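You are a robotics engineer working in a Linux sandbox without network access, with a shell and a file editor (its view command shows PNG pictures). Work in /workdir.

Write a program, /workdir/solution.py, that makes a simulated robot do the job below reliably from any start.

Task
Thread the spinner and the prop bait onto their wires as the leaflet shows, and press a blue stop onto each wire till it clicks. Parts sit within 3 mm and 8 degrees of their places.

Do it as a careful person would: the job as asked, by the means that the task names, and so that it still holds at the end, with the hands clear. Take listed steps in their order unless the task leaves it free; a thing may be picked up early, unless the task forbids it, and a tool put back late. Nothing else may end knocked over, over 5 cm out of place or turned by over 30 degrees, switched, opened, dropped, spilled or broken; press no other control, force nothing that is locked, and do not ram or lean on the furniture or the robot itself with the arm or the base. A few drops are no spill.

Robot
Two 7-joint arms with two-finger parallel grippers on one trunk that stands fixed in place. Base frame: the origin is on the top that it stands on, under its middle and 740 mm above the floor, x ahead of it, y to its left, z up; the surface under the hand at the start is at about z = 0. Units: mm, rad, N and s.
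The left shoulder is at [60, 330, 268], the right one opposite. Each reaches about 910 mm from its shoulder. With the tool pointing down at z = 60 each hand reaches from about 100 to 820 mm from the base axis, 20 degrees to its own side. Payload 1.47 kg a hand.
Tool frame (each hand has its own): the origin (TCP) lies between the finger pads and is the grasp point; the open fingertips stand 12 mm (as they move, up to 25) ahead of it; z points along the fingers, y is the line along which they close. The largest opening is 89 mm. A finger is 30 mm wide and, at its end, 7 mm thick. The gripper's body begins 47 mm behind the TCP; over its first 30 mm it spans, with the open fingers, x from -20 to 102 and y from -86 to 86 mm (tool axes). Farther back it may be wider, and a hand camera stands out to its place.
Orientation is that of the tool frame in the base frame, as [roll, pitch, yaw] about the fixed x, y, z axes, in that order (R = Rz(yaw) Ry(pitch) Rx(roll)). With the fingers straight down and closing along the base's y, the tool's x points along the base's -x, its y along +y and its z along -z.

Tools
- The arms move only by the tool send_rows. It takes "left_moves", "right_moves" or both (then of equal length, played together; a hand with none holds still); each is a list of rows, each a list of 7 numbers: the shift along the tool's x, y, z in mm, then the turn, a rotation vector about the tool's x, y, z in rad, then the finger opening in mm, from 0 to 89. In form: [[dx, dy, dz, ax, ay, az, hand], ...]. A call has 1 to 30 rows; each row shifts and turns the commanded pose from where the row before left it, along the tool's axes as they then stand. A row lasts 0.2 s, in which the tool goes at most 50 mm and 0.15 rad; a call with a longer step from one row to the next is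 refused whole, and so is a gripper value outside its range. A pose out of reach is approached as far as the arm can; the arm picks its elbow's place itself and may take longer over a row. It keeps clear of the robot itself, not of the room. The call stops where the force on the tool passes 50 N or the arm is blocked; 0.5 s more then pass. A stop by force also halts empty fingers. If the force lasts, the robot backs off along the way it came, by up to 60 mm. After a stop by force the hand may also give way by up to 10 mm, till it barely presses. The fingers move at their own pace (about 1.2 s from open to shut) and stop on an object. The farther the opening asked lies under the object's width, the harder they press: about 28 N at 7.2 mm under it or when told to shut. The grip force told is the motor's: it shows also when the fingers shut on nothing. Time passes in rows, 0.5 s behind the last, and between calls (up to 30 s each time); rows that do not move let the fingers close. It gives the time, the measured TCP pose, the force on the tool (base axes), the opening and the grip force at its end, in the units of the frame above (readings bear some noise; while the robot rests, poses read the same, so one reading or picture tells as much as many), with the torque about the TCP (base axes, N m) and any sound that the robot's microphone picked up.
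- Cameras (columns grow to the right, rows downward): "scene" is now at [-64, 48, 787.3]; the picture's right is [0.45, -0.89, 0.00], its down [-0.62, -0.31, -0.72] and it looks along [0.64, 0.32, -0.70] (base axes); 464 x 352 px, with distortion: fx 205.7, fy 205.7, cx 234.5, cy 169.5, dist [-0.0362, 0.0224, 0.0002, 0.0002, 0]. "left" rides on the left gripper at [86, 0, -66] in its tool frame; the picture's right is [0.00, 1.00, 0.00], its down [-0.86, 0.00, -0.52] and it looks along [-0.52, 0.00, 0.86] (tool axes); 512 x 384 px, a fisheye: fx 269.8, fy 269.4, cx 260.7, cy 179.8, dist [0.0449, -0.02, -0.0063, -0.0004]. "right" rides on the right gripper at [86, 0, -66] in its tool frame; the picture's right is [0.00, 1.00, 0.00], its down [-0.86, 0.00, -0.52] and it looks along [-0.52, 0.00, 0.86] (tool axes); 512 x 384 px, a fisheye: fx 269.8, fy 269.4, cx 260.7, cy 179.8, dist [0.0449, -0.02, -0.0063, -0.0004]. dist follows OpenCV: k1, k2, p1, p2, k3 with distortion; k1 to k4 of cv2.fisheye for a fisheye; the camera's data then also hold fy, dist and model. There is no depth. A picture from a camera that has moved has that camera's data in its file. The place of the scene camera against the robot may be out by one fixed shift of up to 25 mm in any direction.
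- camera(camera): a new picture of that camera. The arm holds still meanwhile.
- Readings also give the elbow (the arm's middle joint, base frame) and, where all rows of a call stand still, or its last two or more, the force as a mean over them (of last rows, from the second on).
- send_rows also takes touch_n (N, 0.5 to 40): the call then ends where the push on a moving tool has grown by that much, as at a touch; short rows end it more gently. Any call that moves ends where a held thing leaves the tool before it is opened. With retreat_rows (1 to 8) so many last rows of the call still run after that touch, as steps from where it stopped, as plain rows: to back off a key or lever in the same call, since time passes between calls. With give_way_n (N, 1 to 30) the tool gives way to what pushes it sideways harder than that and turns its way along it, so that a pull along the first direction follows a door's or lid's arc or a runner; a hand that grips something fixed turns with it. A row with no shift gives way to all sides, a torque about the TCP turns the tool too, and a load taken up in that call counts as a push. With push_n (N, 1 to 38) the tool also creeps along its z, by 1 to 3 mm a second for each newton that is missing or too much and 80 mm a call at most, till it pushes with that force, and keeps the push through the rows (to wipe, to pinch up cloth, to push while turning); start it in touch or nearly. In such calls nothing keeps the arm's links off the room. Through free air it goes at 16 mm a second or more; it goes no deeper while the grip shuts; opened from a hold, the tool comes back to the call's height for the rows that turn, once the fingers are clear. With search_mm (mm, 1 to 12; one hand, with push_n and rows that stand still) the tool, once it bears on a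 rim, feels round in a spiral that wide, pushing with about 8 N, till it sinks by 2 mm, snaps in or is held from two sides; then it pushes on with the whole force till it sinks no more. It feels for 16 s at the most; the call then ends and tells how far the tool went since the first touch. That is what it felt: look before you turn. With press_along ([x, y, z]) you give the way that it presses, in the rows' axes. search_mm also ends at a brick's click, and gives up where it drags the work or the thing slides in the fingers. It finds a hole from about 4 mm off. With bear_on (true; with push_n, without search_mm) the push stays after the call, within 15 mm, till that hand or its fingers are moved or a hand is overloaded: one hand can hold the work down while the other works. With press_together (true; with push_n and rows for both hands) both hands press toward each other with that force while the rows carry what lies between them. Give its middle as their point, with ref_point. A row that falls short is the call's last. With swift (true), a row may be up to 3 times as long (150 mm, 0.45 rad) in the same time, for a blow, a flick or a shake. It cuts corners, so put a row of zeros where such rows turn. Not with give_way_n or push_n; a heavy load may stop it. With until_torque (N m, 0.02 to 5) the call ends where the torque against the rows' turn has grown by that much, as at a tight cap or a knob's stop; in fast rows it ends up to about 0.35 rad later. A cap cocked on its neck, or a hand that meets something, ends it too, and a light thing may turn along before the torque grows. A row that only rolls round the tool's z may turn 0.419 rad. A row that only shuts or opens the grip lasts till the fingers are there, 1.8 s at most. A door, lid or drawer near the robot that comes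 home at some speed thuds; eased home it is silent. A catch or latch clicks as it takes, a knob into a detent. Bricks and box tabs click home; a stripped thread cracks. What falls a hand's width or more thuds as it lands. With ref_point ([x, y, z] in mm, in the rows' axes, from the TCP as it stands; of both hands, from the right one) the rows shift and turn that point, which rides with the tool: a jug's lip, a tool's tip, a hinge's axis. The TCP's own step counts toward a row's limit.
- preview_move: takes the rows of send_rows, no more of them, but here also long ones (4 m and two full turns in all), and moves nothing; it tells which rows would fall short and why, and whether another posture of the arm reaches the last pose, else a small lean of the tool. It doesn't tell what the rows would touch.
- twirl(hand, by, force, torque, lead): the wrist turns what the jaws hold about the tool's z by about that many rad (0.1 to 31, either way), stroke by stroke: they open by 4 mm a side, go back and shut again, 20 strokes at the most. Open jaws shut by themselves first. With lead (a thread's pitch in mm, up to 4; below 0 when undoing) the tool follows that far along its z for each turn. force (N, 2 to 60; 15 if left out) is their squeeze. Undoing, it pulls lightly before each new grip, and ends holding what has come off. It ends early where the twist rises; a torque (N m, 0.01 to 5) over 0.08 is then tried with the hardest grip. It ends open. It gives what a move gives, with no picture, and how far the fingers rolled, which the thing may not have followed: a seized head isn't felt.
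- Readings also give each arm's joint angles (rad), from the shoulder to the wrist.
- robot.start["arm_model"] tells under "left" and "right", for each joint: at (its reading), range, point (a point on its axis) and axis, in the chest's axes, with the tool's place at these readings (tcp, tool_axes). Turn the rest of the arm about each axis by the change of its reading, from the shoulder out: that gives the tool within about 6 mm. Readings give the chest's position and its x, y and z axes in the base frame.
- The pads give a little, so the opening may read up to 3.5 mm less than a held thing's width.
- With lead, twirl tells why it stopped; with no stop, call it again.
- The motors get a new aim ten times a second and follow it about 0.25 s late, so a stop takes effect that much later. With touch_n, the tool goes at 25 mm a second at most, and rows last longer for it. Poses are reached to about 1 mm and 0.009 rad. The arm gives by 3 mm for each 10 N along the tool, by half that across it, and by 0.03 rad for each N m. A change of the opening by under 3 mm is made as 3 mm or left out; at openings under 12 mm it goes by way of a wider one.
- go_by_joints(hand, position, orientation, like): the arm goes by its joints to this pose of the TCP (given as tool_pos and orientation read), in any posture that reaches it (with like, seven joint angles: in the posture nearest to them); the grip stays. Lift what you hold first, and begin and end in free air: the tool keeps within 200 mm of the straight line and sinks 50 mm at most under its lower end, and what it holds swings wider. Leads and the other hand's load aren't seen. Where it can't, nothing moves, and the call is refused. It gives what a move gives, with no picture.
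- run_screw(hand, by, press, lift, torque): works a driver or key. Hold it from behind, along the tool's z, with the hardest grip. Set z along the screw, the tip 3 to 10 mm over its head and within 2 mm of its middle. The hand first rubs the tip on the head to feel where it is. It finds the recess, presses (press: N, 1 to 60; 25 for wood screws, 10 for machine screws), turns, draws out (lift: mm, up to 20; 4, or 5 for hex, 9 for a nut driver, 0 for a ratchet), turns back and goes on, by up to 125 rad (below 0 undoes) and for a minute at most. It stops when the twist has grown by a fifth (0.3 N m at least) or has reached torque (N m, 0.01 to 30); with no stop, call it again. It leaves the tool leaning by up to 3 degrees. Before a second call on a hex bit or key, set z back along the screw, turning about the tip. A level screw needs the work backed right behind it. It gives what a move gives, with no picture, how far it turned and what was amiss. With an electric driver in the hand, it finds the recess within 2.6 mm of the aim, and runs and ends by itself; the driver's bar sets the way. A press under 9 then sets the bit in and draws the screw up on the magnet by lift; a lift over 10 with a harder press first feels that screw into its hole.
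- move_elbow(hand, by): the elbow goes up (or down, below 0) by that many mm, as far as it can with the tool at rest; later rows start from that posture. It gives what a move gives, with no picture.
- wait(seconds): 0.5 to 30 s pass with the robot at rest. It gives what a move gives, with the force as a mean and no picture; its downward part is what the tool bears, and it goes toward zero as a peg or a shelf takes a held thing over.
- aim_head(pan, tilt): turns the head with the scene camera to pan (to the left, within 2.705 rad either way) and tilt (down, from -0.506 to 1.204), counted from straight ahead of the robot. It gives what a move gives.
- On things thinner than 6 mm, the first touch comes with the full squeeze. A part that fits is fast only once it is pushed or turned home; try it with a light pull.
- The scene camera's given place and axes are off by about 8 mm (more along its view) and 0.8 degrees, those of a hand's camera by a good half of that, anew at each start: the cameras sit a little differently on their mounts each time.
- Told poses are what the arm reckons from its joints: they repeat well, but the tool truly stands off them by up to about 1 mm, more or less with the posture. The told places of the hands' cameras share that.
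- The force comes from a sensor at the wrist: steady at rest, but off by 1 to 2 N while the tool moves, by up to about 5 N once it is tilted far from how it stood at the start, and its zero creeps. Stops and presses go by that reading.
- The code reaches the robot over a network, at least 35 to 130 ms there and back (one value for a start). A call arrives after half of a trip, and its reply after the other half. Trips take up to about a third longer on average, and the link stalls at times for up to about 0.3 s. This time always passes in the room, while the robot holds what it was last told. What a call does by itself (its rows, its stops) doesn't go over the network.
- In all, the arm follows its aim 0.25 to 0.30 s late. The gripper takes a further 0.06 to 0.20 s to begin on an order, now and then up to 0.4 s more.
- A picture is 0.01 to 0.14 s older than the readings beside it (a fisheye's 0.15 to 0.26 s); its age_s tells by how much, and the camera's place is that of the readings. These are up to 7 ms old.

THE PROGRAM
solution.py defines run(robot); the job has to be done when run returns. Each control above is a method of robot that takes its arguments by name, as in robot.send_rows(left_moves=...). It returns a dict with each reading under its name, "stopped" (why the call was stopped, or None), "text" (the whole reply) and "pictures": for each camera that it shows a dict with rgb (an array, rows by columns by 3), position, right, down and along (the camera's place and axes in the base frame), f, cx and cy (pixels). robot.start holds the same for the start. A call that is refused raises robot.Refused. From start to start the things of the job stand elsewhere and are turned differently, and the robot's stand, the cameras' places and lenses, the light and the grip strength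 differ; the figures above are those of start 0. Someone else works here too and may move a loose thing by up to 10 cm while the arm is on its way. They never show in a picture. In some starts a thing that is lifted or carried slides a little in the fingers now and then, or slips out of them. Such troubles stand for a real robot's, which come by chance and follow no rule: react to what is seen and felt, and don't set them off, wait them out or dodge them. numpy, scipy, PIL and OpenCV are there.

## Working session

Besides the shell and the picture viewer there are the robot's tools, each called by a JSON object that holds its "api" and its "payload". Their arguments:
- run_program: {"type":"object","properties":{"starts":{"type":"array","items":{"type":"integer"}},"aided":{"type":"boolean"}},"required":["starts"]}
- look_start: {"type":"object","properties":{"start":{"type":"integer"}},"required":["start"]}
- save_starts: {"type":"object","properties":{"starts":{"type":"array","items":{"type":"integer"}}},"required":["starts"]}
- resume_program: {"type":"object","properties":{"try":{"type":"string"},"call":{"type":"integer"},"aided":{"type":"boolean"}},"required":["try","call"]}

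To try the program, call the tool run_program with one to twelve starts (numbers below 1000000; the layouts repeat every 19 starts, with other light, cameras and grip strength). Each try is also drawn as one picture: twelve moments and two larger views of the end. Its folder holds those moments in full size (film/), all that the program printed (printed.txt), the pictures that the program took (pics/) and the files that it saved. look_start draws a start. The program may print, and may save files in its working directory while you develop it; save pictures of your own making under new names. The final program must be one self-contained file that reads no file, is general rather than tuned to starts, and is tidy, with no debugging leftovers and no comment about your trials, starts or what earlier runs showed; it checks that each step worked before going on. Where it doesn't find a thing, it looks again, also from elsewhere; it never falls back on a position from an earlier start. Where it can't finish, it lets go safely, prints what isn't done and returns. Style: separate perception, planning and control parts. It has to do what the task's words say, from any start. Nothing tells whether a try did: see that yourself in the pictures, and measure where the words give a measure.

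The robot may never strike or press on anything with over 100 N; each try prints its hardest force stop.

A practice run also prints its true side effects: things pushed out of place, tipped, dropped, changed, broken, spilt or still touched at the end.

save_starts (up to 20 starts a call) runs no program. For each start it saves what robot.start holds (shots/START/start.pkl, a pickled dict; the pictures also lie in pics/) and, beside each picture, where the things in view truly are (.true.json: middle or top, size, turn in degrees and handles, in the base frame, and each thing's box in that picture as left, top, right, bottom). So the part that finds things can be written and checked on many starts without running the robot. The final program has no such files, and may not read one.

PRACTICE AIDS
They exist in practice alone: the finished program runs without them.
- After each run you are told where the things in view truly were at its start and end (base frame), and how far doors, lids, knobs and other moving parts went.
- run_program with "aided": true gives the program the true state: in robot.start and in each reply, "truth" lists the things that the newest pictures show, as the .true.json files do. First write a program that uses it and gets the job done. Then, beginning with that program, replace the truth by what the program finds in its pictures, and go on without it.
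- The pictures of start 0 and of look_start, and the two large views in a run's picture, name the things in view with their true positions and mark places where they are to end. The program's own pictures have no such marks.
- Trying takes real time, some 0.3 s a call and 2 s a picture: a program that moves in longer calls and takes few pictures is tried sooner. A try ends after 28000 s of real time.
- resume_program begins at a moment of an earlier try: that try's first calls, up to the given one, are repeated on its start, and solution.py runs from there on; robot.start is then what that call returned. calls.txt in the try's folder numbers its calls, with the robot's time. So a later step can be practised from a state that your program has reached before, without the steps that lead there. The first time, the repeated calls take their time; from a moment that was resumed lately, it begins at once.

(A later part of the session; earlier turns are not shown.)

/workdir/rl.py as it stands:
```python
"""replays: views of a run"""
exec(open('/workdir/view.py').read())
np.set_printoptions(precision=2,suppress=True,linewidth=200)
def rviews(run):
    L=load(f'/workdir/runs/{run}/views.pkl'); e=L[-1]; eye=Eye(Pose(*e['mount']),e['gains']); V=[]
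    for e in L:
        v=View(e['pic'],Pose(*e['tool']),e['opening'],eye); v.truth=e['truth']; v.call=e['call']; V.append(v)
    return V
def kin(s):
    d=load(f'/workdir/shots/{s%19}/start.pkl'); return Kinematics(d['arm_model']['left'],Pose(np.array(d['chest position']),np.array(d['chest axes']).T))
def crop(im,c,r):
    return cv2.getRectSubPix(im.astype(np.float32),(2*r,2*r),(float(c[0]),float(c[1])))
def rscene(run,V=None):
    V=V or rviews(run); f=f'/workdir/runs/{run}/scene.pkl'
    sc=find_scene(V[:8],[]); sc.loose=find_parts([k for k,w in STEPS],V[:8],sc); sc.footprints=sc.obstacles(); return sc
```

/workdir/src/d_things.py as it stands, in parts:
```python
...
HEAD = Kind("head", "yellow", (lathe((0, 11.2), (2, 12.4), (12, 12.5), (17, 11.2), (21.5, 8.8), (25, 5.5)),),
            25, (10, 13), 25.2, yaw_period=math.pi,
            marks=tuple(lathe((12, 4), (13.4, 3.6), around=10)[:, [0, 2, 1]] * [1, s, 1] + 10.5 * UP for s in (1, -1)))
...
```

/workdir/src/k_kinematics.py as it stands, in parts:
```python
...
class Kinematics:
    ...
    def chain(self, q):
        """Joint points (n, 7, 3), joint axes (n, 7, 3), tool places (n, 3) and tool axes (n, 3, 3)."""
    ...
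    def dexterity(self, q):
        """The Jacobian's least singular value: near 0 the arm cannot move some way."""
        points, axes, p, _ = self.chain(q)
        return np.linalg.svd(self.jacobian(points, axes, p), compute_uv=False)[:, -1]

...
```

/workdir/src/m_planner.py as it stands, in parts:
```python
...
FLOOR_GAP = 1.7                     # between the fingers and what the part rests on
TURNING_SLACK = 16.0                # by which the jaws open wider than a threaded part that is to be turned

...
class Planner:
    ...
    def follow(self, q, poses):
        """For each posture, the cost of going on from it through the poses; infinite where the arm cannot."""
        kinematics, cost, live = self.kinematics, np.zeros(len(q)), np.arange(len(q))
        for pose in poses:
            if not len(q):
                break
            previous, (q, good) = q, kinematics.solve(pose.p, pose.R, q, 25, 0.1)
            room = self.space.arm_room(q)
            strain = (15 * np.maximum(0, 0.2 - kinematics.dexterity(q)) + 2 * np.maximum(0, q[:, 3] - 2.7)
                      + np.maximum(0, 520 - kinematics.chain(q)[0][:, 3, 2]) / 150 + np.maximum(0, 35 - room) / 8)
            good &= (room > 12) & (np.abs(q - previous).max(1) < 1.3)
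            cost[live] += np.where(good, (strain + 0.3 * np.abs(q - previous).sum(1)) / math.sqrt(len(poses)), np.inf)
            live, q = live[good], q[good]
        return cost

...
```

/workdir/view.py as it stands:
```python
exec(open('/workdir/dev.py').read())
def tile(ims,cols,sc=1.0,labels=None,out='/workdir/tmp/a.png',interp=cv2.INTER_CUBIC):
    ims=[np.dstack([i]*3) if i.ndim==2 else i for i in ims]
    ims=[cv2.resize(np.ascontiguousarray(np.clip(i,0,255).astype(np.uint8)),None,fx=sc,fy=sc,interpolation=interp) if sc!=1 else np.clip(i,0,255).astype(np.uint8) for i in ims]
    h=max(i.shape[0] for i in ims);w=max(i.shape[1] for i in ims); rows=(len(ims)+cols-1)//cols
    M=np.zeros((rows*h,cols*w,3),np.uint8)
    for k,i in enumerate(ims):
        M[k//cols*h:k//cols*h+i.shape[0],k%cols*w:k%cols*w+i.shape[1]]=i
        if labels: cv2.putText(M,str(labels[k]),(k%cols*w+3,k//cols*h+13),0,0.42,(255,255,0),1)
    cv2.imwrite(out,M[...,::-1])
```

```bash
cd /workdir; python - <<'EOF'
import re
s=open('src/d_things.py').read()
s=s.replace("25, (10, 13), 25.2, yaw_period","25, (10, 13, 15.5, 18), 25.2, yaw_period")
open('src/d_things.py','w').write(s)
s=open('src/m_planner.py').read()
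s=s.replace("""            strain = (15 * np.maximum(0, 0.2 - kinematics.dexterity(q)) + 2 * np.maximum(0, q[:, 3] - 2.7)
                      + np.maximum(0, 520 - kinematics.chain(q)[0][:, 3, 2]) / 150 + np.maximum(0, 35 - room) / 8)
""","""            strain = (15 * np.maximum(0, 0.2 - kinematics.dexterity(q)) + np.maximum(0, 35 - room) / 8
                      + np.maximum(0, 520 - kinematics.chain(q)[0][:, 3, 2]) / 150
                      + 1.5 * np.maximum(0, np.abs(q) - EASY_ANGLES).sum(1))
""")
s=s.replace("""TURNING_SLACK =""","""EASY_ANGLES = (1.7, 1.5, 1.4, 2.7, 2.3, 2.0, 2.7)       # beyond these the joints near their ends or wind the arm up
TURNING_SLACK =""")
open('src/m_planner.py','w').write(s)
EOF
python -c "
exec(open('/workdir/rl.py').read()); K=kin(0); print(K.low,K.high)"; python tmp/pl1.py 018_start4 018_start0
```

```text
[-3.05 -2.02 -3.05 -0.05 -3.05 -1.66 -3.05] [3.05 2.06 3.05 3.16 3.05 3.11 3.05]
start 4 -123
     propeller grasp [441.1 255.7  26. ] az 45 lean 46 Lt 46 pad [-11.3   0.   21.1] z 7  op 24.5 [ 0.4 -0.5  0.2  2.6 -0.8  1.   1.8]
        az 57 yaw -180 above seat 24 2.2 [ 0.2 -0.1  0.2  2.2 -0.9  1.1  1.9] 1.5 0.2 hops 3 1
        turn -11 (57, 45, 58) 0.4
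         skirt grasp [772.4 363.4  21. ] az 48 lean 46 Lt 46 pad [-7.5  0.  17.4] z 36  op 28.4 [ 0.   0.5  0.1  1.5 -1.   0.9  1.5]
        az -15 yaw 60 above seat 0 2.1 [-0.1 -0.3 -0.   2.5  1.   0.3 -1.3] 2.1 0.4 hops 2 4
    white bead grasp [732.6 325.5   7. ] az 45 lean 34 Lt 34 pad [-11.2   0.   21.1] z 7  op 28.2 [ 0.4  0.4 -0.3  1.6 -0.4  0.8  1.1]
        az 27 yaw 105 above seat 0 1.3 [ 0.9 -0.4 -0.7  2.4 -0.9  0.8  1.2] 1.6 0.4 hops 4 2
 bullet weight grasp [525.4 465.9  13.5] az 46 lean 46 Lt 46 pad [-7.7  0.  17.7] z 12  op 28 [ 0.3 -0.4 -0.4  2.5 -1.2  0.6  1.5]
        az -17 yaw 60 above seat 0 1.9 [-0.1 -0.3 -0.   2.5  1.   0.4 -1.3] 1.7 0.6 hops 1 5
  striped body grasp [638.2 219.1  24. ] az -26 lean 46 Lt 46 pad [-7.5  0.  17.4] z 32  op 38.2 [ 0.8 -0.  -0.6  2.2  0.9  0.2 -1.1]
        az -29 yaw 120 above seat 0 1.2 [ 0.2 -0.2 -0.5  2.3  0.9  0.6 -1.5] 1.9 0.5 hops 2 1
      red bead grasp [495.1 374.8   7. ] az -9 lean 46 Lt 46 pad [-11.3   0.   21.2] z 7  op 28.2 [-0.3 -0.6  0.2  2.7  1.   0.3 -1.1]
        az -12 yaw 120 above seat 0 1.9 [-0.2 -0.3  0.1  2.5  1.   0.3 -1.2] 1.1 0.5 hops 1 1
      red bead grasp [333.3 295.8   7. ] az -52 lean 46 Lt 46 pad [-11.9   0.   21.8] z 7  op 28.2 [-0.7 -0.4 -0.   2.6 -2.3 -1.2  1. ]
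        az -25 yaw 150 above seat 0 1.8 [ 0.1  0.2 -0.7  1.9 -2.  -0.9  1.4] 2.3 0.5 hops 5 2
 spinner blade grasp [577.4 519.4   5.6] az 115 lean 10 Lt 34 pad [-10.2   0.   20. ] z 6  op 24.5 [ 0.1  0.3 -0.5  1.6 -0.1  1.3  1.7]
        az 57 yaw 0 above seat 0 1.4 [ 0.2 -0.1 -0.1  2.1 -0.7  0.9  1.4] 1.2 0.1 hops 4 1
        turn -11 (57, 45, 15) 0.2
          head grasp [901.7 505.6  12.5] az -3 lean 46 Lt 46 pad [-11.9   0.   21.8] z 15  op 39.2 [-0.5  1.1  0.8  0.7 -0.6  0.7 -0.2]
        az -34 yaw -180 above seat 0 1.8 [-0.4 -0.1  0.1  2.2  1.   0.7 -1.6] 2.1 0.2 hops 3 3
        turn -11 (57, 45, 0) 0.2
    white bead grasp [296.6 276.8   7. ] az 17 lean 46 Lt 46 pad [-11.3   0.   21.2] z 7  op 28.2 [-0.3 -1.2  0.6  2.7 -2.8 -0.8 -2.9]
        az -16 yaw 90 above seat 0 2.2 [-0.2 -0.3  0.1  2.5  1.1  0.4 -1.3] 2.6 0.5 hops 6 6
     propeller grasp [484.3 209.8  26. ] az 45 lean 34 Lt 34 pad [-11.2   0.   21. ] z 7  op 24.5 [ 0.4 -0.3  0.2  2.3 -0.6  1.   1.6]
        az 57 yaw -180 above seat 0 1.1 [ 0.2 -0.1  0.   2.2 -0.7  1.   1.6] 1.2 0.1 hops 5 1
        turn -11 (57, 45, 0) 0.2
          stop grasp [436.5 180.1  19. ] az -52 lean 46 Lt 46 pad [-11.3   0.   21.1] z 7  op 26.1 [ 0.  -0.2 -0.2  2.4 -2.1 -0.8  1.4]
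        az 35 yaw -150 above seat 0 1.2 [ 0.1  0.  -0.   2.1 -1.   0.6  1.5] 2.0 0.5 hops 3 2
          stop grasp [569.  619.1   7. ] az 45 lean 46 Lt 46 pad [-11.3   0.   21.1] z 7  op 26.1 [-1.  -0.   0.5  2.2 -0.9  0.2  1.1]
        az 26 yaw 105 above seat 0 1.1 [ 0.1 -0.4 -0.1  2.6 -1.1  0.4  1.4] 1.4 0.5 hops 2 2
start 0 -134
     propeller grasp [456.  230.5  26. ] az 44 lean 46 Lt 46 pad [-11.3   0.   21.1] z 7  op 24.5 [ 0.3 -0.4  0.3  2.5 -0.8  1.   1.8]
        az 46 yaw -180 above seat 24 2.1 [ 0.2 -0.2  0.3  2.3 -0.9  1.   1.8] 1.5 0.2 hops 2 1
        turn -11 (46, 35, 58) 0.4
         skirt grasp [579.2 341.1  21. ] az 1 lean 46 Lt 46 pad [-7.5  0.  17.4] z 36  op 28.4 [-0.  -0.2  0.   2.6 -0.   0.   0. ]
        az -27 yaw 105 above seat 0 1.3 [-0.  -0.3 -0.1  2.4  1.   0.5 -1.4] 1.4 0.4 hops 3 3
    white bead grasp [484.5 129.3  19. ] az -25 lean 46 Lt 46 pad [-11.3   0.   21.2] z 7  op 28.2 [ 0.4 -0.4  0.   2.7 -0.   0.   0. ]
        az 21 yaw -180 above seat 12 1.6 [ 0.3 -0.4 -0.1  2.6 -1.1  0.5  1.4] 1.7 0.6 hops 3 2
 bullet weight grasp [759.5 444.   25.5] az -36 lean 46 Lt 46 pad [-7.7  0.  17.7] z 12  op 28 [-0.2  0.5 -0.1  1.5  1.   0.9 -1.5]
        az -19 yaw 150 above seat 0 2.2 [-1.  -0.4  0.9  2.4  1.4  0.6 -1.4] 1.1 0.5 hops 5 2
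  striped body grasp [467.  357.2  24. ] az -11 lean 46 Lt 46 pad [-7.5  0.  17.4] z 32  op 38.2 [-1.1 -1.   0.8  2.7  1.5  1.  -1.3]
        az -10 yaw 135 above seat 0 1.4 [-1.1 -0.7  1.   2.5  1.5  0.6 -1.2] 1.8 0.5 hops 1 1
      red bead grasp [499.  500.4   7. ] az 21 lean 46 Lt 46 pad [-11.3   0.   21.2] z 7  op 28.2 [-0.4 -0.4  0.   2.7 -0.   0.   0. ]
        az -22 yaw 90 above seat 0 1.7 [ 0.  -0.3 -0.   2.5  1.   0.3 -1.3] 1.6 0.5 hops 3 2
      red bead grasp [488.5 302.3   7. ] az 41 lean 22 Lt 22 pad [-11.9   0.   21.8] z 7  op 28.2 [ 0.1 -0.3  0.1  2.3 -0.3  0.9  1.1]
        az -2 yaw 90 above seat 8 0.8 [ 0.  -0.2  0.   2.3  0.   0.7 -0. ] 1.7 0.3 hops 4 2
 spinner blade grasp [730.8 573.   10.2] az 43 lean 28 Lt 70 pad [-11.9   0.   21.7] z 6  op 24.5 [-0.2  0.6 -0.2  1.3 -0.2  0.8  0.5]
        az -14 yaw -60 above seat 0 3.5 [ 0.1  0.1 -0.2  2.6 -0.4 -0.8  0.2] 2.8 0.8 hops 2 3
        turn 60 (-14, 46, 15) 0.5
          head grasp [840.4 439.6  12.5] az -37 lean 46 Lt 46 pad [-11.9   0.   21.8] z 10  op 39.2 [-0.3  0.8 -0.1  1.   0.8  1.  -1.3]
        az 12 yaw -180 above seat 0 2.2 [-0.6 -0.6  0.8  2.7  0.4  0.1  0.1] 2.0 0.2 hops 3 3
        turn -11 (46, 35, 0) 0.2
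    white bead grasp [570.9 540.    7. ] az 22 lean 46 Lt 46 pad [-11.3   0.   21.2] z 7  op 28.2 [-0.6 -0.1  0.3  2.5  0.2  0.  -0.2]
        az 24 yaw 135 above seat 0 1.6 [-0.3 -0.   0.5  2.2 -1.   0.5  1.4] 1.1 0.6 hops 1 3
     propeller grasp [498.4 183.9  26.8] az 47 lean 55 Lt 46 pad [-11.2   0.   21. ] z 7  op 24.5 [ 0.1 -0.1  0.6  2.2 -1.   1.2  2. ]
        az 46 yaw -180 above seat 0 1.1 [ 0.3 -0.2  0.2  2.3 -0.9  1.   1.8] 1.4 0.2 hops 2 1
        turn -11 (46, 35, 0) 0.2
          stop grasp [312.3 326.7   7. ] az -31 lean 46 Lt 46 pad [-11.3   0.   21.1] z 7  op 26.1 [ 0.6 -1.1 -0.6  2.7  2.8 -0.8  2.9]
        az -29 yaw 135 above seat 0 2.1 [ 0.4 -0.3 -0.4  2.4  0.9  0.4 -1.3] 1.4 0.6 hops 6 7
          stop grasp [578.3 404.2   7. ] az 8 lean 46 Lt 46 pad [-11.3   0.   21.1] z 7  op 26.1 [-0.1 -0.2  0.   2.6 -0.   0.   0. ]
        az -36 yaw 90 above seat 0 1.2 [-0.2 -0.2 -0.   2.3  1.   0.6 -1.6] 1.6 0.6 hops 2 3
```

{"api": "run_program", "payload": {"starts": [0,1,4,6,7,12], "aided": true}}

```text
start 0: the program ran to its end; ended at 1265 s after 813 calls; force stops 0; side effects: none; picture: runs/021_start0/film.png
truly, at the start (base frame, mm): wire holder middle [643.0, 297.0, 88.0], turned -134.0 degrees; lure skirt middle [578.0, 341.0, 21.0], turned -118.0 degrees; bullet weight middle [759.0, 444.0, 26.0], turned -159.0 degrees; red bead middle [488.0, 302.0, 7.0], turned -147.0 degrees; spinner blade middle [731.0, 573.0, 11.0], turned -137.0 degrees; white bead middle [484.0, 129.0, 19.0], turned -80.0 degrees; lure propeller middle [456.0, 230.0, 26.0], turned -137.0 degrees; white bead middle [570.0, 539.0, 7.0], turned -122.0 degrees; striped lure body middle [467.0, 356.0, 24.0], turned -154.0 degrees; red bead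 middle [499.0, 500.0, 7.0], turned 39.0 degrees; lure head middle [841.0, 439.0, 13.0], turned 175.0 degrees; lure propeller middle [499.0, 184.0, 26.0], turned -137.0 degrees; wire stop middle [578.0, 404.0, 7.0], turned -1.0 degrees; wire stop middle [313.0, 327.0, 7.0], turned 168.0 degrees; blue t-shirt middle [241.0, 24.0, 30.0], its own corners (two of the hem, then the upper outer ends) [[345.0, 79.0, 3.0], [204.0, 67.0, 2.0], [205.0, 47.0, 14.0], [321.0, -2.0, 1.0]], the middle of its top edge [176.0, -1.0, 5.0], 19% lying open; lure parts board middle [478.0, 206.0, 14.0], turned -137.0 degrees
truly, at the end (base frame, mm): wire holder middle [643.0, 297.0, 88.0], turned -134.0 degrees; lure skirt middle [678.0, 333.0, 61.0], turned -147.0 degrees; bullet weight middle [678.0, 332.0, 95.0], turned -156.0 degrees; red bead middle [609.0, 261.0, 121.0], turned 148.0 degrees; spinner blade middle [669.0, 323.0, 121.0], turned -132.0 degrees; white bead middle [678.0, 333.0, 144.0], turned -85.0 degrees; lure propeller middle [609.0, 260.0, 159.0], turned -134.0 degrees; white bead middle [609.0, 260.0, 59.0], turned -158.0 degrees; striped lure body middle [609.0, 261.0, 90.0], turned -123.0 degrees; red bead middle [678.0, 333.0, 116.0], turned -5.0 degrees; lure head middle [609.0, 260.0, 140.0], turned -138.0 degrees; lure propeller middle [609.0, 260.0, 46.0], turned -133.0 degrees; wire stop middle [678.0, 333.0, 162.0], turned 14.0 degrees; wire stop middle [609.0, 260.0, 176.0], turned -130.0 degrees; leaflet middle [777.0, 163.0, 133.0], turned -135.0 degrees; lure parts board middle [478.0, 206.0, 14.0], turned -137.0 degrees
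Both lures are threaded, and both stops clicked.

start 1: the program ran to its end; ended at 1356 s after 874 calls; force stops 0; side effects: none; picture: runs/021_start1/film.png
truly, at the start (base frame, mm): wire holder middle [610.0, 348.0, 88.0], turned 36.0 degrees; lure skirt middle [557.0, 478.0, 21.0], turned 67.0 degrees; bullet weight middle [750.0, 330.0, 14.0], turned 76.0 degrees; red bead middle [510.0, 450.0, 7.0], turned 108.0 degrees; spinner blade middle [710.0, 681.0, 6.0], turned 43.0 degrees; white bead middle [598.0, 183.0, 7.0], turned 42.0 degrees; lure propeller middle [409.0, 206.0, 26.0], turned -139.0 degrees; white bead middle [712.0, 516.0, 19.0], turned 35.0 degrees; striped lure body middle [562.0, 421.0, 24.0], turned -44.0 degrees; red bead middle [540.0, 394.0, 7.0], turned 168.0 degrees; lure head middle [572.0, 621.0, 13.0], turned -140.0 degrees; lure propeller middle [450.0, 159.0, 26.0], turned -139.0 degrees; wire stop middle [510.0, 275.0, 7.0], turned 36.0 degrees; blue t-shirt middle [241.0, 24.0, 30.0], its own corners (two of the hem, then the upper outer ends) [[345.0, 79.0, 3.0], [204.0, 67.0, 2.0], [205.0, 47.0, 14.0], [321.0, -2.0, 1.0]], the middle of its top edge [176.0, -1.0, 5.0], 19% lying open; lure parts board middle [431.0, 181.0, 14.0], turned -139.0 degrees
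truly, at the end (base frame, mm): wire holder middle [610.0, 348.0, 88.0], turned 36.0 degrees; lure skirt middle [570.0, 319.0, 61.0], turned 74.0 degrees; bullet weight middle [569.0, 318.0, 95.0], turned 81.0 degrees; red bead middle [651.0, 378.0, 121.0], turned 69.0 degrees; spinner blade middle [580.0, 327.0, 121.0], turned 37.0 degrees; white bead middle [650.0, 378.0, 59.0], turned 37.0 degrees; lure propeller middle [650.0, 378.0, 159.0], turned -143.0 degrees; white bead middle [570.0, 319.0, 144.0], turned 40.0 degrees; striped lure body middle [650.0, 378.0, 90.0], turned -51.0 degrees; red bead middle [570.0, 318.0, 116.0], turned -169.0 degrees; lure head middle [650.0, 378.0, 140.0], turned -141.0 degrees; lure propeller middle [650.0, 377.0, 46.0], turned -9.0 degrees; wire stop middle [570.0, 319.0, 162.0], turned 14.0 degrees; wire stop middle [680.0, 384.0, 20.0], turned -100.0 degrees; lure parts board middle [706.0, 517.0, 21.0], turned -132.0 degrees; thumb nut middle [794.0, 684.0, 20.0], turned -135.0 degrees
/workdir/src/q_job.py:275: UserWarning: Gimbal lock detected. Setting third angle to zero since it is not possible to uniquely determine all angles.
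  if close or self.travel(plan.lookouts[0], plan.posture):
Not done: stop on the prop bait. Stopped because the hand finds no way to take the part.

start 4: the program ran to its end; ended at 1238 s after 845 calls; force stops 0; side effects: none; picture: runs/021_start4/film.png
truly, at the start (base frame, mm): wire holder middle [646.0, 370.0, 88.0], turned -123.0 degrees; lure skirt middle [772.0, 363.0, 21.0], turned 39.0 degrees; bullet weight middle [525.0, 466.0, 14.0], turned -40.0 degrees; red bead middle [333.0, 296.0, 7.0], turned -92.0 degrees; spinner blade middle [578.0, 519.0, 6.0], turned -62.0 degrees; white bead middle [297.0, 277.0, 7.0], turned -158.0 degrees; lure propeller middle [441.0, 256.0, 26.0], turned -136.0 degrees; white bead middle [733.0, 325.0, 7.0], turned 62.0 degrees; striped lure body middle [638.0, 219.0, 24.0], turned 52.0 degrees; red bead middle [495.0, 375.0, 7.0], turned 8.0 degrees; lure head middle [902.0, 505.0, 13.0], turned 86.0 degrees; lure propeller middle [485.0, 211.0, 26.0], turned -136.0 degrees; wire stop middle [569.0, 619.0, 7.0], turned -91.0 degrees; wire stop middle [436.0, 180.0, 19.0], turned 131.0 degrees; blue t-shirt middle [276.0, 59.0, 30.0], its own corners (two of the hem, then the upper outer ends) [[381.0, 114.0, 3.0], [239.0, 103.0, 2.0], [240.0, 83.0, 14.0], [357.0, 34.0, 1.0]], the middle of its top edge [212.0, 35.0, 5.0], 19% lying open; lure parts board middle [464.0, 232.0, 14.0], turned -136.0 degrees
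truly, at the end (base frame, mm): wire holder middle [647.0, 370.0, 88.0], turned -123.0 degrees; lure skirt middle [674.0, 412.0, 61.0], turned -21.0 degrees; bullet weight middle [674.0, 412.0, 95.0], turned -103.0 degrees; red bead middle [619.0, 328.0, 121.0], turned -62.0 degrees; spinner blade middle [667.0, 400.0, 120.0], turned -122.0 degrees; white bead middle [674.0, 411.0, 144.0], turned -92.0 degrees; lure propeller middle [619.0, 328.0, 159.0], turned -123.0 degrees; white bead middle [620.0, 328.0, 59.0], turned 28.0 degrees; striped lure body middle [619.0, 328.0, 90.0], turned 18.0 degrees; red bead middle [674.0, 411.0, 116.0], turned -22.0 degrees; lure head middle [619.0, 328.0, 140.0], turned 44.0 degrees; lure propeller middle [619.0, 328.0, 46.0], turned -123.0 degrees; wire stop middle [674.0, 411.0, 162.0], turned -148.0 degrees; wire stop middle [619.0, 328.0, 176.0], turned 156.0 degrees; leaflet middle [812.0, 199.0, 133.0], turned -135.0 degrees; lure parts board middle [464.0, 232.0, 14.0], turned -136.0 degrees
Both lures are threaded, and both stops clicked.

start 6: the program ran to its end; ended at 1264 s after 849 calls; force stops 0; side effects: none; picture: runs/021_start6/film.png
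truly, at the start (base frame, mm): wire holder middle [607.0, 323.0, 88.0], turned -13.0 degrees; lure skirt middle [811.0, 375.0, 21.0], turned 62.0 degrees; bullet weight middle [653.0, 563.0, 26.0], turned -174.0 degrees; red bead middle [431.0, 317.0, 7.0], turned -160.0 degrees; spinner blade middle [520.0, 527.0, 6.0], turned 130.0 degrees; white bead middle [296.0, 228.0, 7.0], turned 52.0 degrees; lure propeller middle [417.0, 233.0, 26.0], turned -133.0 degrees; white bead middle [830.0, 502.0, 7.0], turned -95.0 degrees; striped lure body middle [527.0, 258.0, 11.0], turned -43.0 degrees; red bead middle [735.0, 531.0, 19.0], turned 63.0 degrees; lure head middle [599.0, 614.0, 13.0], turned -43.0 degrees; lure propeller middle [463.0, 189.0, 26.0], turned -133.0 degrees; wire stop middle [536.0, 241.0, 7.0], turned -21.0 degrees; wire stop middle [463.0, 460.0, 7.0], turned -117.0 degrees; blue t-shirt middle [241.0, 24.0, 30.0], its own corners (two of the hem, then the upper outer ends) [[345.0, 79.0, 3.0], [204.0, 67.0, 2.0], [205.0, 47.0, 14.0], [321.0, -2.0, 1.0]], the middle of its top edge [176.0, -1.0, 5.0], 19% lying open; lure parts board middle [441.0, 210.0, 14.0], turned -133.0 degrees
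truly, at the end (base frame, mm): wire holder middle [607.0, 323.0, 88.0], turned -13.0 degrees; lure skirt middle [559.0, 334.0, 61.0], turned 64.0 degrees; bullet weight middle [559.0, 335.0, 95.0], turned 141.0 degrees; red bead middle [656.0, 312.0, 121.0], turned 169.0 degrees; spinner blade middle [571.0, 332.0, 121.0], turned -12.0 degrees; white bead middle [558.0, 334.0, 144.0], turned 145.0 degrees; lure propeller middle [655.0, 312.0, 159.0], turned 167.0 degrees; white bead middle [656.0, 312.0, 59.0], turned -11.0 degrees; striped lure body middle [656.0, 312.0, 90.0], turned 34.0 degrees; red bead middle [558.0, 334.0, 116.0], turned 31.0 degrees; lure head middle [656.0, 311.0, 140.0], turned -14.0 degrees; lure propeller middle [656.0, 312.0, 46.0], turned 159.0 degrees; wire stop middle [558.0, 334.0, 162.0], turned 10.0 degrees; wire stop middle [656.0, 312.0, 176.0], turned -100.0 degrees; leaflet middle [777.0, 163.0, 133.0], turned -135.0 degrees; lure parts board middle [714.0, 502.0, 21.0], turned -135.0 degrees
Both lures are threaded, and both stops clicked.

start 7: the program ran to its end; ended at 121 s after 68 calls; force stops 0; side effects: none; picture: runs/021_start7/film.png
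truly, at the start (base frame, mm): wire holder middle [644.0, 282.0, 88.0], turned -143.0 degrees; lure skirt middle [886.0, 525.0, 14.0], turned 127.0 degrees; bullet weight middle [673.0, 518.0, 26.0], turned 86.0 degrees; red bead middle [567.0, 358.0, 7.0], turned -68.0 degrees; spinner blade middle [620.0, 646.0, 6.0], turned 152.0 degrees; white bead middle [594.0, 437.0, 7.0], turned 144.0 degrees; lure propeller middle [382.0, 267.0, 26.0], turned -144.0 degrees; white bead middle [748.0, 650.0, 7.0], turned -2.0 degrees; striped lure body middle [505.0, 308.0, 24.0], turned -173.0 degrees; red bead middle [430.0, 458.0, 7.0], turned 166.0 degrees; lure head middle [749.0, 439.0, 25.0], turned -167.0 degrees; lure propeller middle [419.0, 216.0, 26.0], turned -144.0 degrees; wire stop middle [792.0, 491.0, 19.0], turned 33.0 degrees; wire stop middle [450.0, 363.0, 7.0], turned -172.0 degrees; blue t-shirt middle [241.0, 24.0, 30.0], its own corners (two of the hem, then the upper outer ends) [[345.0, 79.0, 3.0], [204.0, 67.0, 2.0], [205.0, 47.0, 14.0], [321.0, -2.0, 1.0]], the middle of its top edge [176.0, -1.0, 5.0], 19% lying open; lure parts board middle [402.0, 240.0, 14.0], turned -144.0 degrees
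truly, at the end (base frame, mm): wire holder middle [644.0, 282.0, 88.0], turned -143.0 degrees; lure skirt middle [886.0, 525.0, 14.0], turned 127.0 degrees; bullet weight middle [673.0, 518.0, 26.0], turned 86.0 degrees; red bead middle [567.0, 358.0, 7.0], turned -68.0 degrees; spinner blade middle [620.0, 646.0, 6.0], turned 152.0 degrees; white bead middle [594.0, 437.0, 7.0], turned 144.0 degrees; lure propeller middle [382.0, 267.0, 26.0], turned -144.0 degrees; white bead middle [748.0, 650.0, 7.0], turned -2.0 degrees; striped lure body middle [505.0, 308.0, 24.0], turned -173.0 degrees; red bead middle [430.0, 458.0, 7.0], turned 166.0 degrees; lure head middle [749.0, 439.0, 25.0], turned -167.0 degrees; lure propeller middle [604.0, 252.0, 46.0], turned -143.0 degrees; wire stop middle [450.0, 363.0, 7.0], turned -172.0 degrees; long spacer middle [917.0, 562.0, 37.0], turned -135.0 degrees; short spacer middle [878.0, 602.0, 24.0], turned -135.0 degrees; lure parts board middle [750.0, 519.0, 21.0], turned -134.0 degrees
Not done: skirt on the spinner, white bead on the prop bait, bullet weight on the spinner, striped body on the prop bait, red bead on the spinner, red bead on the prop bait, spinner blade on the spinner, head on the prop bait, white bead on the spinner, propeller on the prop bait, stop on the spinner, stop on the prop bait. Stopped because the hand finds no way to take the part.

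start 12: the program ran to its end; ended at 2888 s after 2058 calls; force stops 0; side effects: wire stop1 on the floor; picture: runs/021_start12/film.png
truly, at the start (base frame, mm): wire holder middle [619.0, 322.0, 88.0], turned -135.0 degrees; lure skirt middle [559.0, 503.0, 21.0], turned 50.0 degrees; bullet weight middle [759.0, 583.0, 14.0], turned -58.0 degrees; red bead middle [528.0, 428.0, 7.0], turned 173.0 degrees; spinner blade middle [547.0, 354.0, 6.0], turned 54.0 degrees; white bead middle [395.0, 169.0, 19.0], turned -61.0 degrees; lure propeller middle [395.0, 272.0, 26.0], turned -146.0 degrees; white bead middle [867.0, 425.0, 7.0], turned 25.0 degrees; striped lure body middle [340.0, 319.0, 36.0], turned 59.0 degrees; red bead middle [494.0, 543.0, 7.0], turned -154.0 degrees; lure head middle [640.0, 217.0, 13.0], turned 175.0 degrees; lure propeller middle [429.0, 220.0, 26.0], turned -146.0 degrees; wire stop middle [751.0, 383.0, 19.0], turned -174.0 degrees; wire stop middle [327.0, 220.0, 6.0], turned -178.0 degrees; blue t-shirt middle [241.0, 24.0, 30.0], its own corners (two of the hem, then the upper outer ends) [[345.0, 79.0, 3.0], [204.0, 67.0, 2.0], [205.0, 47.0, 14.0], [321.0, -2.0, 1.0]], the middle of its top edge [176.0, -1.0, 5.0], 19% lying open; lure parts board middle [413.0, 245.0, 14.0], turned -146.0 degrees
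truly, at the end (base frame, mm): wire holder middle [619.0, 322.0, 88.0], turned -135.0 degrees; lure skirt middle [655.0, 357.0, 61.0], turned -20.0 degrees; bullet weight middle [655.0, 357.0, 95.0], turned -86.0 degrees; red bead middle [584.0, 286.0, 121.0], turned 143.0 degrees; spinner blade middle [645.0, 347.0, 120.0], turned -134.0 degrees; white bead middle [584.0, 286.0, 59.0], turned -34.0 degrees; lure propeller middle [584.0, 286.0, 46.0], turned -135.0 degrees; white bead middle [654.0, 357.0, 144.0], turned 105.0 degrees; striped lure body middle [583.0, 287.0, 90.0], turned 81.0 degrees; red bead middle [655.0, 357.0, 116.0], turned 162.0 degrees; lure head middle [584.0, 286.0, 140.0], turned 48.0 degrees; lure propeller middle [584.0, 286.0, 159.0], turned -135.0 degrees; wire stop middle [654.0, 357.0, 162.0], turned -159.0 degrees; lure parts board middle [413.0, 245.0, 14.0], turned -146.0 degrees; blue t-shirt middle [241.0, 24.0, 30.0], its own corners (two of the hem, then the upper outer ends) [[345.0, 79.0, 3.0], [204.0, 67.0, 2.0], [205.0, 47.0, 14.0], [321.0, -2.0, 1.0]], the middle of its top edge [176.0, -1.0, 5.0], 19% lying open; lure parts board middle [716.0, 490.0, 21.0], turned -132.0 degrees
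/workdir/src/q_job.py:275: UserWarning: Gimbal lock detected. Setting third angle to zero since it is not possible to uniquely determine all angles.
  if close or self.travel(plan.lookouts[0], plan.posture):
Not done: stop on the prop bait. Stopped because the part could not be brought onto its wire.
```

```bash
cd /workdir; cat > tmp/ev.sh <<'EOF'
#!/bin/bash
# notable events of runs
for r in "$@"; do echo "### $r"; grep -E "=====|SLIP|MISSED|touched|no route|no grasp|refused|REFUSED|swing off|STOPPED|short|wriggled|look for|set down|SHIFT|enter False|real time|turning|turned" runs/$r/dbg.txt | awk '{ if ($2=="=====") {h=$0; next} if (h!="") {print h; h=""} print }' | cut -c1-170; done
EOF
chmod +x tmp/ev.sh; tmp/ev.sh 021_start0 021_start4 021_start6 021_start1
```

```text
### 021_start0
[184] ===== striped body prop bait 313.7
[211]   wriggled to 171.0 [-3.4 -0.3  1.1]
[261] ===== red bead prop bait 444.3
[279] REFUSED go_by_joints it found no way there; nothing moved
[279] refused [655.9 332.6 351.2] [-0.1 -0.1  0.2  2.2  1.2  0.1 -1.3] [-0.3  0.   0.6  2.1  1.8 -0.5 -1.4]
[304] ===== spinner blade spinner 511.5
[313] no grasp [729.5 572.    4.1] [ 0.1  0.1 -1. ]
[386] turning -29 47 15 [-12.1  -0.   26.6]
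[397]   turned (1.175511331142649, 0.0070182240177198915) [ 0.9  2.3 -0.3]
[417] ===== head prop bait 693.4
[417] no grasp [839.7 439.4  12.5] [ 0.  0. -1.]
[483] turning 41 46 0 [10.5 -0.  30.9]
[493]   turned (0.9061819593720984, 0.0021524532364400007) [-0.2  0.4 -0.3]
[516] turning 50 46 0 [ 0.   0.  30.9]
[525]   turned (0.8028997784844687, 0.004387784222475952) [-0.5  0.4 -0.4]
[547] turning 41 46 0 [-10.5   0.   30.9]
[556]   turned (1.4813953281129673, 0.005212848557917065) [-0.4  0.4 -0.1]
[579] turning 50 46 0 [-10.5   0.   30.9]
[590]   turned (0.7863106148060275, 0.004308704717231622) [-0.4  0.4 -0.1]
[684] ===== stop spinner 1082.1
[734] short 4.3 0.0
[735] short 5.8 0.0
[736] short 7.2 0.0
[737] short 8.8 0.0
[738] short 9.3 0.01
[739] ===== stop prop bait 1160.8
[747] short 117.7 0.0
[749] short 118.1 0.0
[751] short 118.2 0.0
[751] MISSED 26.1
[752] short 118.3 0.0
[753] short 118.1 0.0
[754] short 118.5 0.0
[806] short 4.3 0.01
[807] short 5.6 0.0
[808] short 7.1 0.01
[809] short 8.5 0.01
[810] short 9.0 0.01
[812] real time 1550
### 021_start4
[171] ===== striped body prop bait 283.6
[188] swing off 0.10913544143333964 0.0006918336107385912 [-0.2 -0.  -0.1  2.5 -0.9 -0.5  0.6] [-0.6 -0.   0.3  2.5 -0.9 -0.5  0.6]
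[209] ===== red bead spinner 344.7
[223] REFUSED go_by_joints it found no way there; nothing moved
[223] refused [617.7 366.  311.8] [-0.3 -0.1  0.1  2.3 -1.6 -0.   1.6] [-0.6 -0.3  0.1  2.4 -2.1 -0.6  1.7]
[224] REFUSED go_by_joints it found no way there; nothing moved
[224] refused [629.5 348.1 357.8] [-0.4 -0.1  0.2  2.2 -1.7 -0.1  1.7] [-0.7 -0.3  0.2  2.2 -2.3 -0.7  2. ]
[225] REFUSED go_by_joints it found no way there; nothing moved
[225] refused [638.8 334.  400.6] [-0.4 -0.1  0.2  2.1 -1.7 -0.1  1.8] [-0.7 -0.3  0.3  2.1 -2.4 -0.8  2.1]
[227] REFUSED go_by_joints it found no way there; nothing moved
[227] refused [670.6 323.3 402.9] [-0.5 -0.1  0.4  2.1 -1.5  0.   1.7] [-0.6 -0.2  0.3  2.  -2.  -0.4  2. ]
[228] REFUSED go_by_joints it found no way there; nothing moved
[228] refused [683.8 300.8 456.6] [-0.5 -0.1  0.5  1.9 -1.7 -0.   1.9] [-0.8 -0.1  0.5  1.7 -2.4 -0.5  2.4]
[230] REFUSED go_by_joints it found no way there; nothing moved
[230] refused [700.4 287.8 444.2] [-0.5 -0.   0.5  1.9 -1.6  0.1  1.9] [-0.7 -0.   0.6  1.6 -2.2 -0.3  2.4]
[231] REFUSED go_by_joints it found no way there; nothing moved
[231] refused [691.  270.3 581.2] [-1.4 -0.1  1.2  1.6 -1.8 -0.2  2.2] [-1.9 -0.2  1.6  1.4 -2.2 -0.5  2.6]
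[233] REFUSED go_by_joints it found no way there; nothing moved
[233] refused [695.5 331.8 566.3] [-1.  -0.1  0.8  1.8 -1.4  0.1  1.9] [-1.6 -0.3  1.3  1.4 -1.6 -0.4  2.2]
[234] REFUSED go_by_joints it found no way there; nothing moved
[234] refused [632.2 316.1 803.9] [-1.6 -0.3  1.1  1.3 -1.5 -0.3  2.4] [-2.3 -0.5  1.4  0.9 -1.7 -0.7  2.8]
[235] short 36.5 0.0
[236] REFUSED go_by_joints it found no way there; nothing moved
[236] refused [606.6 386.9 837.9] [-1.4 -0.3  0.9  1.4 -1.3 -0.2  2.3] [-2.  -0.4  1.1  1.  -1.5 -0.5  2.7]
[237] short 37.8 0.01
[237] REFUSED go_by_joints it found no way there; nothing moved
[237] refused [561.6 386.5 918.1] [-1.7 -0.3  1.   1.1 -1.4 -0.2  2.5] [-2.4 -0.5  1.3  0.6 -1.6 -0.6  3.1]
[238] short 86.9 0.01
[238] REFUSED go_by_joints it found no way there; nothing moved
[238] refused [560.  386.  920.9] [-1.7 -0.3  1.   1.1 -1.4 -0.2  2.5] [-2.4 -0.5  1.3  0.6 -1.6 -0.6  3.1]
[239] short 135.7 0.01
[247] set down [550.8 429.4   6.4] [-0. -0.  1.]
[264] REFUSED go_by_joints it found no way there; nothing moved
[264] refused [656.6 462.8 350.5] [-0.3  0.1 -0.3  2.1 -1.4 -0.4  1.2] [-0.4 -0.3  0.1  2.5 -0.8  0.2  1. ]
[265] REFUSED go_by_joints it found no way there; nothing moved
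[265] refused [667.6 473.1 393.8] [-0.2  0.1 -0.3  2.  -1.3 -0.4  1.1] [-0.2 -0.4  0.   2.5 -0.6  0.3  0.8]
[267] REFUSED go_by_joints it found no way there; nothing moved
[267] refused [683.3 482.6 397.9] [-0.1  0.2 -0.4  1.8 -1.5 -0.5  1.2] [-0.2 -0.1 -0.2  2.1 -1.  -0.   0.9]
[290] ===== red bead prop bait 465.2
[310] SLIPPED 0.0 [539.2 420.5 270.1] stopped (left hand): the held thing left the tool; the commanded pose is now the measured one
[329] look for red bead [(array([747.9, 405.9,   7. ]), array([-0., -0.,  1.]))]
[341] no grasp [749.3 404.8   7. ] [ 0.9 -0.4 -0. ]
[369] grasp [749.1 405.1   7. ] az 79 lean 48 Lt 82 pad [-11.3   0.   21.2] z 7 SHIFT op 21.775157995319493 [ 0.2  0.7 -0.   1.1 -0.9  1.4  1.7]
[393] set down [550.8 429.9   6.8] [-1.  -0.1 -0.1]
[395] no grasp [550.8 429.9   6.8] [-1.  -0.1 -0.1]
[504] ===== head prop bait 789.9
[518] MISSED 0.0
[553]   wriggled to 171.3 [-3.4 -0.7  1.5]
[570] turning 44 57 0 [10.5 -0.  30.9]
[589] turning 44 57 0 [10.5  0.  30.9]
[608] turning 44 57 0 [10.5  0.  30.9]
[627] turning 44 57 0 [10.5  0.  30.9]
[716] ===== stop spinner 1083.2
[767] short 4.4 0.0
[768] short 5.8 0.0
[769] short 7.2 0.01
[770] short 8.9 0.01
[771] short 9.3 0.01
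[772] ===== stop prop bait 1159.4
[823] short 4.3 0.0
[824] short 5.7 0.01
[825] short 7.2 0.01
[826] short 8.6 0.01
[827] short 10.0 0.01
[828] short 10.8 0.01
[830] real time 1531
### 021_start6
[103] ===== white bead prop bait 176.3
[112] no grasp [830.2 501.3   7.4] [ 1.  -0.2  0. ]
[130] grasp [829.5 501.4   7.4] az -13 lean 36 Lt 128 pad [-11.9   0.   21.8] z 7 SHIFT op 21.2 [-0.3  0.8  0.1  1.1  0.3  0.8 -0.7]
[152] set down [522.4  13.2   7.1] [ 0.7 -0.7 -0. ]
[154] no grasp [522.4  13.2   7.1] [ 0.7 -0.7 -0. ]
[266] ===== striped body prop bait 434.0
[266] no grasp [526.5 257.5  11.9] [0.9 0.5 0.1]
[316] SLIPPED 0.0 [548.2 263.6 227.8] stopped in row 6 (left hand): the held thing left the tool; the commanded pose is now the measured one
[335] look for striped body [(array([553.5, 265.7,  12. ]), array([1., 0., 0.]))]
[335] no grasp [553.5 265.7  12. ] [1. 0. 0.]
[476] ===== spinner blade spinner 742.7
[518] turning -147 -13 0 [10.5  0.  26.8]
[527]   turned (5.921389305881018, 0.5152027994845683) [-1.5 -0.3 -0.2]
[546] turning 136 167 0 [-10.5   0.   26.8]
[557]   turned (3.3794138880323006, 0.3122529040957715) [-1.8  1.2 -0.2]
[581] turning 148 167 0 [-10.5  -0.   26.8]
[592]   turned (0.5960034761757592, 0.0043027444128706255) [-1.4  0.   0.1]
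[615] ===== head prop bait 937.9
[634] REFUSED go_by_joints it found no way there; nothing moved
[634] refused [663.1 480.3 323.5] [ 0.3  0.2 -0.3  2.   1.6 -0.4 -1.2] [ 0.2  0.1 -0.7  2.1  1.   0.3 -1.1]
[656] ===== white bead spinner 1000.3
[678] REFUSED go_by_joints it found no way there; nothing moved
[678] refused [501.7 321.1 409.9] [ 0.8 -0.9 -0.6  2.7  1.1 -0.1  2.1] [ 0.8 -0.9 -0.6  2.7  1.8 -0.3  2.3]
[740] ===== stop spinner 1119.5
[787] short 4.2 0.0
[788] short 5.5 0.0
[789] short 6.9 0.0
[790] short 7.7 0.0
[791] ===== stop prop bait 1187.4
[822] short 3.0 0.0
[824] short 3.6 0.0
[840] short 4.3 0.0
[841] short 5.7 0.0
[842] short 7.1 0.01
[843] short 8.6 0.01
[844] short 10.0 0.01
[845] short 10.8 0.01
[847] real time 1529
### 021_start1
[28] ===== propeller prop bait 34.4
[66] short 3.3 0.02
[67] short 4.1 0.02
[69] short 4.1 0.02
[70] ===== skirt spinner 128.0
[71] short 4.5 0.02
[105] ===== white bead prop bait 187.1
[120] REFUSED go_by_joints it found no way there; nothing moved
[120] refused [617.3 268.4 313.3] [-0.  -0.1 -0.1  2.3 -1.5 -0.3  1.3] [-0.1 -0.1  0.3  2.4 -0.8  0.2  1. ]
[336] ===== head prop bait 552.4
[375] turning 32 36 0 [10.5 -0.  30.9]
[385]   turned (0.6753106323745421, 0.003253395003277715) [0.2 0.  0. ]
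[440] ===== propeller prop bait 706.5
[450] no grasp [409.7 201.4  14.5] [0.3 0.3 0.9]
[521] ===== stop spinner 832.3
[523] swing off 0.6902362905247079 0.0035362441833104996 [ 0.2 -0.   0.1  2.2 -1.   0.5  1.4] [ 0.6 -0.  -0.3  2.2 -1.   0.5  1.4]
[536] SLIPPED 0.0 [621.1 226.1 270.3] stopped in row 7 (left hand): the held thing left the tool; the commanded pose is now the measured one
[550] look for stop [(array([645.6, 211.3,   5.9]), array([ 0.7, -0.7, -0. ]))]
[577]   wriggled to 157.4 [ 0.  -0.4 -0.1]
[604] short 4.3 0.0
[605] short 5.7 0.0
[606] short 7.2 0.0
[607] short 7.8 0.0
[608] ===== stop prop bait 955.9
[608] no grasp [645.6 211.3   5.9] [ 0.7 -0.7 -0. ]
[771] set down [540.5 468.    7.7] [-1.  -0.3  0. ]
[773] no grasp [540.5 468.    7.7] [-1.  -0.3  0. ]
[820] SLIPPED 0.0 [536.9 461.7 269.6] stopped (left hand): the held thing left the tool; the commanded pose is now the measured one
[849] look for stop [(array([679.4, 383.8,  21. ]), array([-0.,  0.,  1.]))]
[849] no grasp [679.4 383.8  21. ] [-0.  0.  1.]
[872] no grasp [680.  384.7  19.8] [-1.   0.2 -0. ]
[873] real time 1656
```

```bash
cd /workdir; for r in 021_start0 021_start1 021_start4 021_start6 021_start12; do echo "## $r"; grep -E "closed|in hand|SLIP|MISSED|heard" runs/$r/dbg.txt | awk '{ if ($2=="closed") {printf "\n%s c%s",$1,$3} else if ($2=="in") {printf " %s",$4} else if ($2=="heard") {printf " H:%s %s",$3,$4} else printf " %s%s",$1,$2 }' | tr '\n' '|' ; echo; done
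```

```text
## 021_start0
|[56] c10.4 -0.0 0.2|[89] c14.8 -0.4 -0.0|[126] c13.3 1.4 -0.4|[159] c15.1 -0.0 -0.0|[195] c24.9 -0.2 -1.2|[237] c14.5 -0.0 -0.6|[275] c12.8 2.6 -0.8|[357] c10.4 -0.6 -0.0|[455] c23.5 1.0 0.4|[625] c13.3 0.4 -0.0|[662] c10.4 -0.2 0.2|[696] c11.6 -0.0 -0.0 H:snap  [751]MISSED|[768] c11.9 -0.0 -0.0 H:snap 
## 021_start1
|[46] c10.3 0.2 -0.2|[81] c14.7 -0.2 -0.0|[117] c14.5 -0.0 2.4|[160] c13.6 0.6 1.0|[199] c24.8 -0.4 -0.0|[234] c14.5 -0.2 0.2|[273] c14.7 -0.2 -0.4|[311] c10.3 -0.6 -0.2|[349] c25.3 0.4 -0.0|[417] c14.5 -0.0 -0.0|[499] c10.3 -0.2 -0.8|[533] c12.0 -0.2 H:thud  [536]SLIPPED|[560] c11.5 -0.0 -0.0 H:snap |[638] c11.5 -1.0 0.2 -2.6 -0.2 -0.2|[816] c12.0 -0.6 H:thud  [820]SLIPPED
## 021_start4
|[41] c10.5 0.2 -0.0|[74] c14.8 -0.2 -0.0|[115] c14.4 -0.2 -0.0|[148] c15.6 0.6 0.2|[184] c25.4 -0.0 -0.0|[220] c13.3 -4.6|[261] c13.3 0.4 -0.4|[306] c14.4 -0.2 H:thud  [310]SLIPPED|[382] c14.0 -0.6|[445] c14.4 -0.0 -0.0|[482] c10.5 -0.2 -0.2 [518]MISSED|[538] c23.0 2.2 -0.2|[656] c14.4 0.2 -7.0|[694] c10.5 -0.4 0.2|[728] c12.1 -0.2 -0.6 H:snap |[786] c12.1 0.6 -0.0 H:snap 
## 021_start6
|[43] c10.5 0.2 0.2|[80] c16.7 -0.2 -0.4|[145] c15.0 0.2|[206] c13.9 0.2 0.6|[243] c15.0 -0.2 -0.0|[313] c25.5 -0.4 H:thud  [316]SLIPPED|[378] c25.5 -0.0 -0.4|[414] c13.9 0.2 -0.4|[454] c15.0 -0.2 0.2|[489] c10.5 -0.0 0.2|[631] c24.8 -0.2 0.6|[673] c13.9 -0.2 2.2|[715] c10.5 -0.2 0.4|[750] c11.6 0.2 -0.0 H:snap |[803] c11.9 0.2 -0.0 H:snap 
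## 021_start12
|[43] c10.4 -0.2 -0.0|[78] c15.6 -0.2 -0.0|[122] c14.4 -0.0 -0.0|[157] c15.2 0.4 -0.2 [193]MISSED|[212] c24.0 1.8 -1.6|[248] c12.8 -0.2 -0.2|[283] c14.4 -0.4 -5.8|[320] c10.4 -0.2 0.2|[418] c24.8 -1.4 -0.2|[498] c14.0 1.0|[558] c14.8 0.4 -0.4|[619] c10.4 -0.0 -0.0|[656] c11.6 -0.4 -0.0 H:snap |[755] c11.6 -0.6 -0.0 H:thud  [782]SLIPPED|[925] c11.6 -0.4|[1039] c11.6 -1.0 -0.0 -0.2 -0.0 -0.2|[1183] c11.6 -0.8 0.2 -0.0 -0.2 -0.2|[1326] c11.6 -1.2 -0.0 -0.0 -0.4 -0.2 H:thud  [1431]SLIPPED|[1513] c12.0 -0.6|[1566] c11.6 -0.4|[1622] c11.6 0.4 0.2 0.2 0.2 0.2|[1761] c12.0 -0.6 -0.0 -0.0 -0.2 -0.0|[1920] c11.6 -0.4 -0.0 -0.2 H:thud, thud, [1972]SLIPPED H:thud 
```

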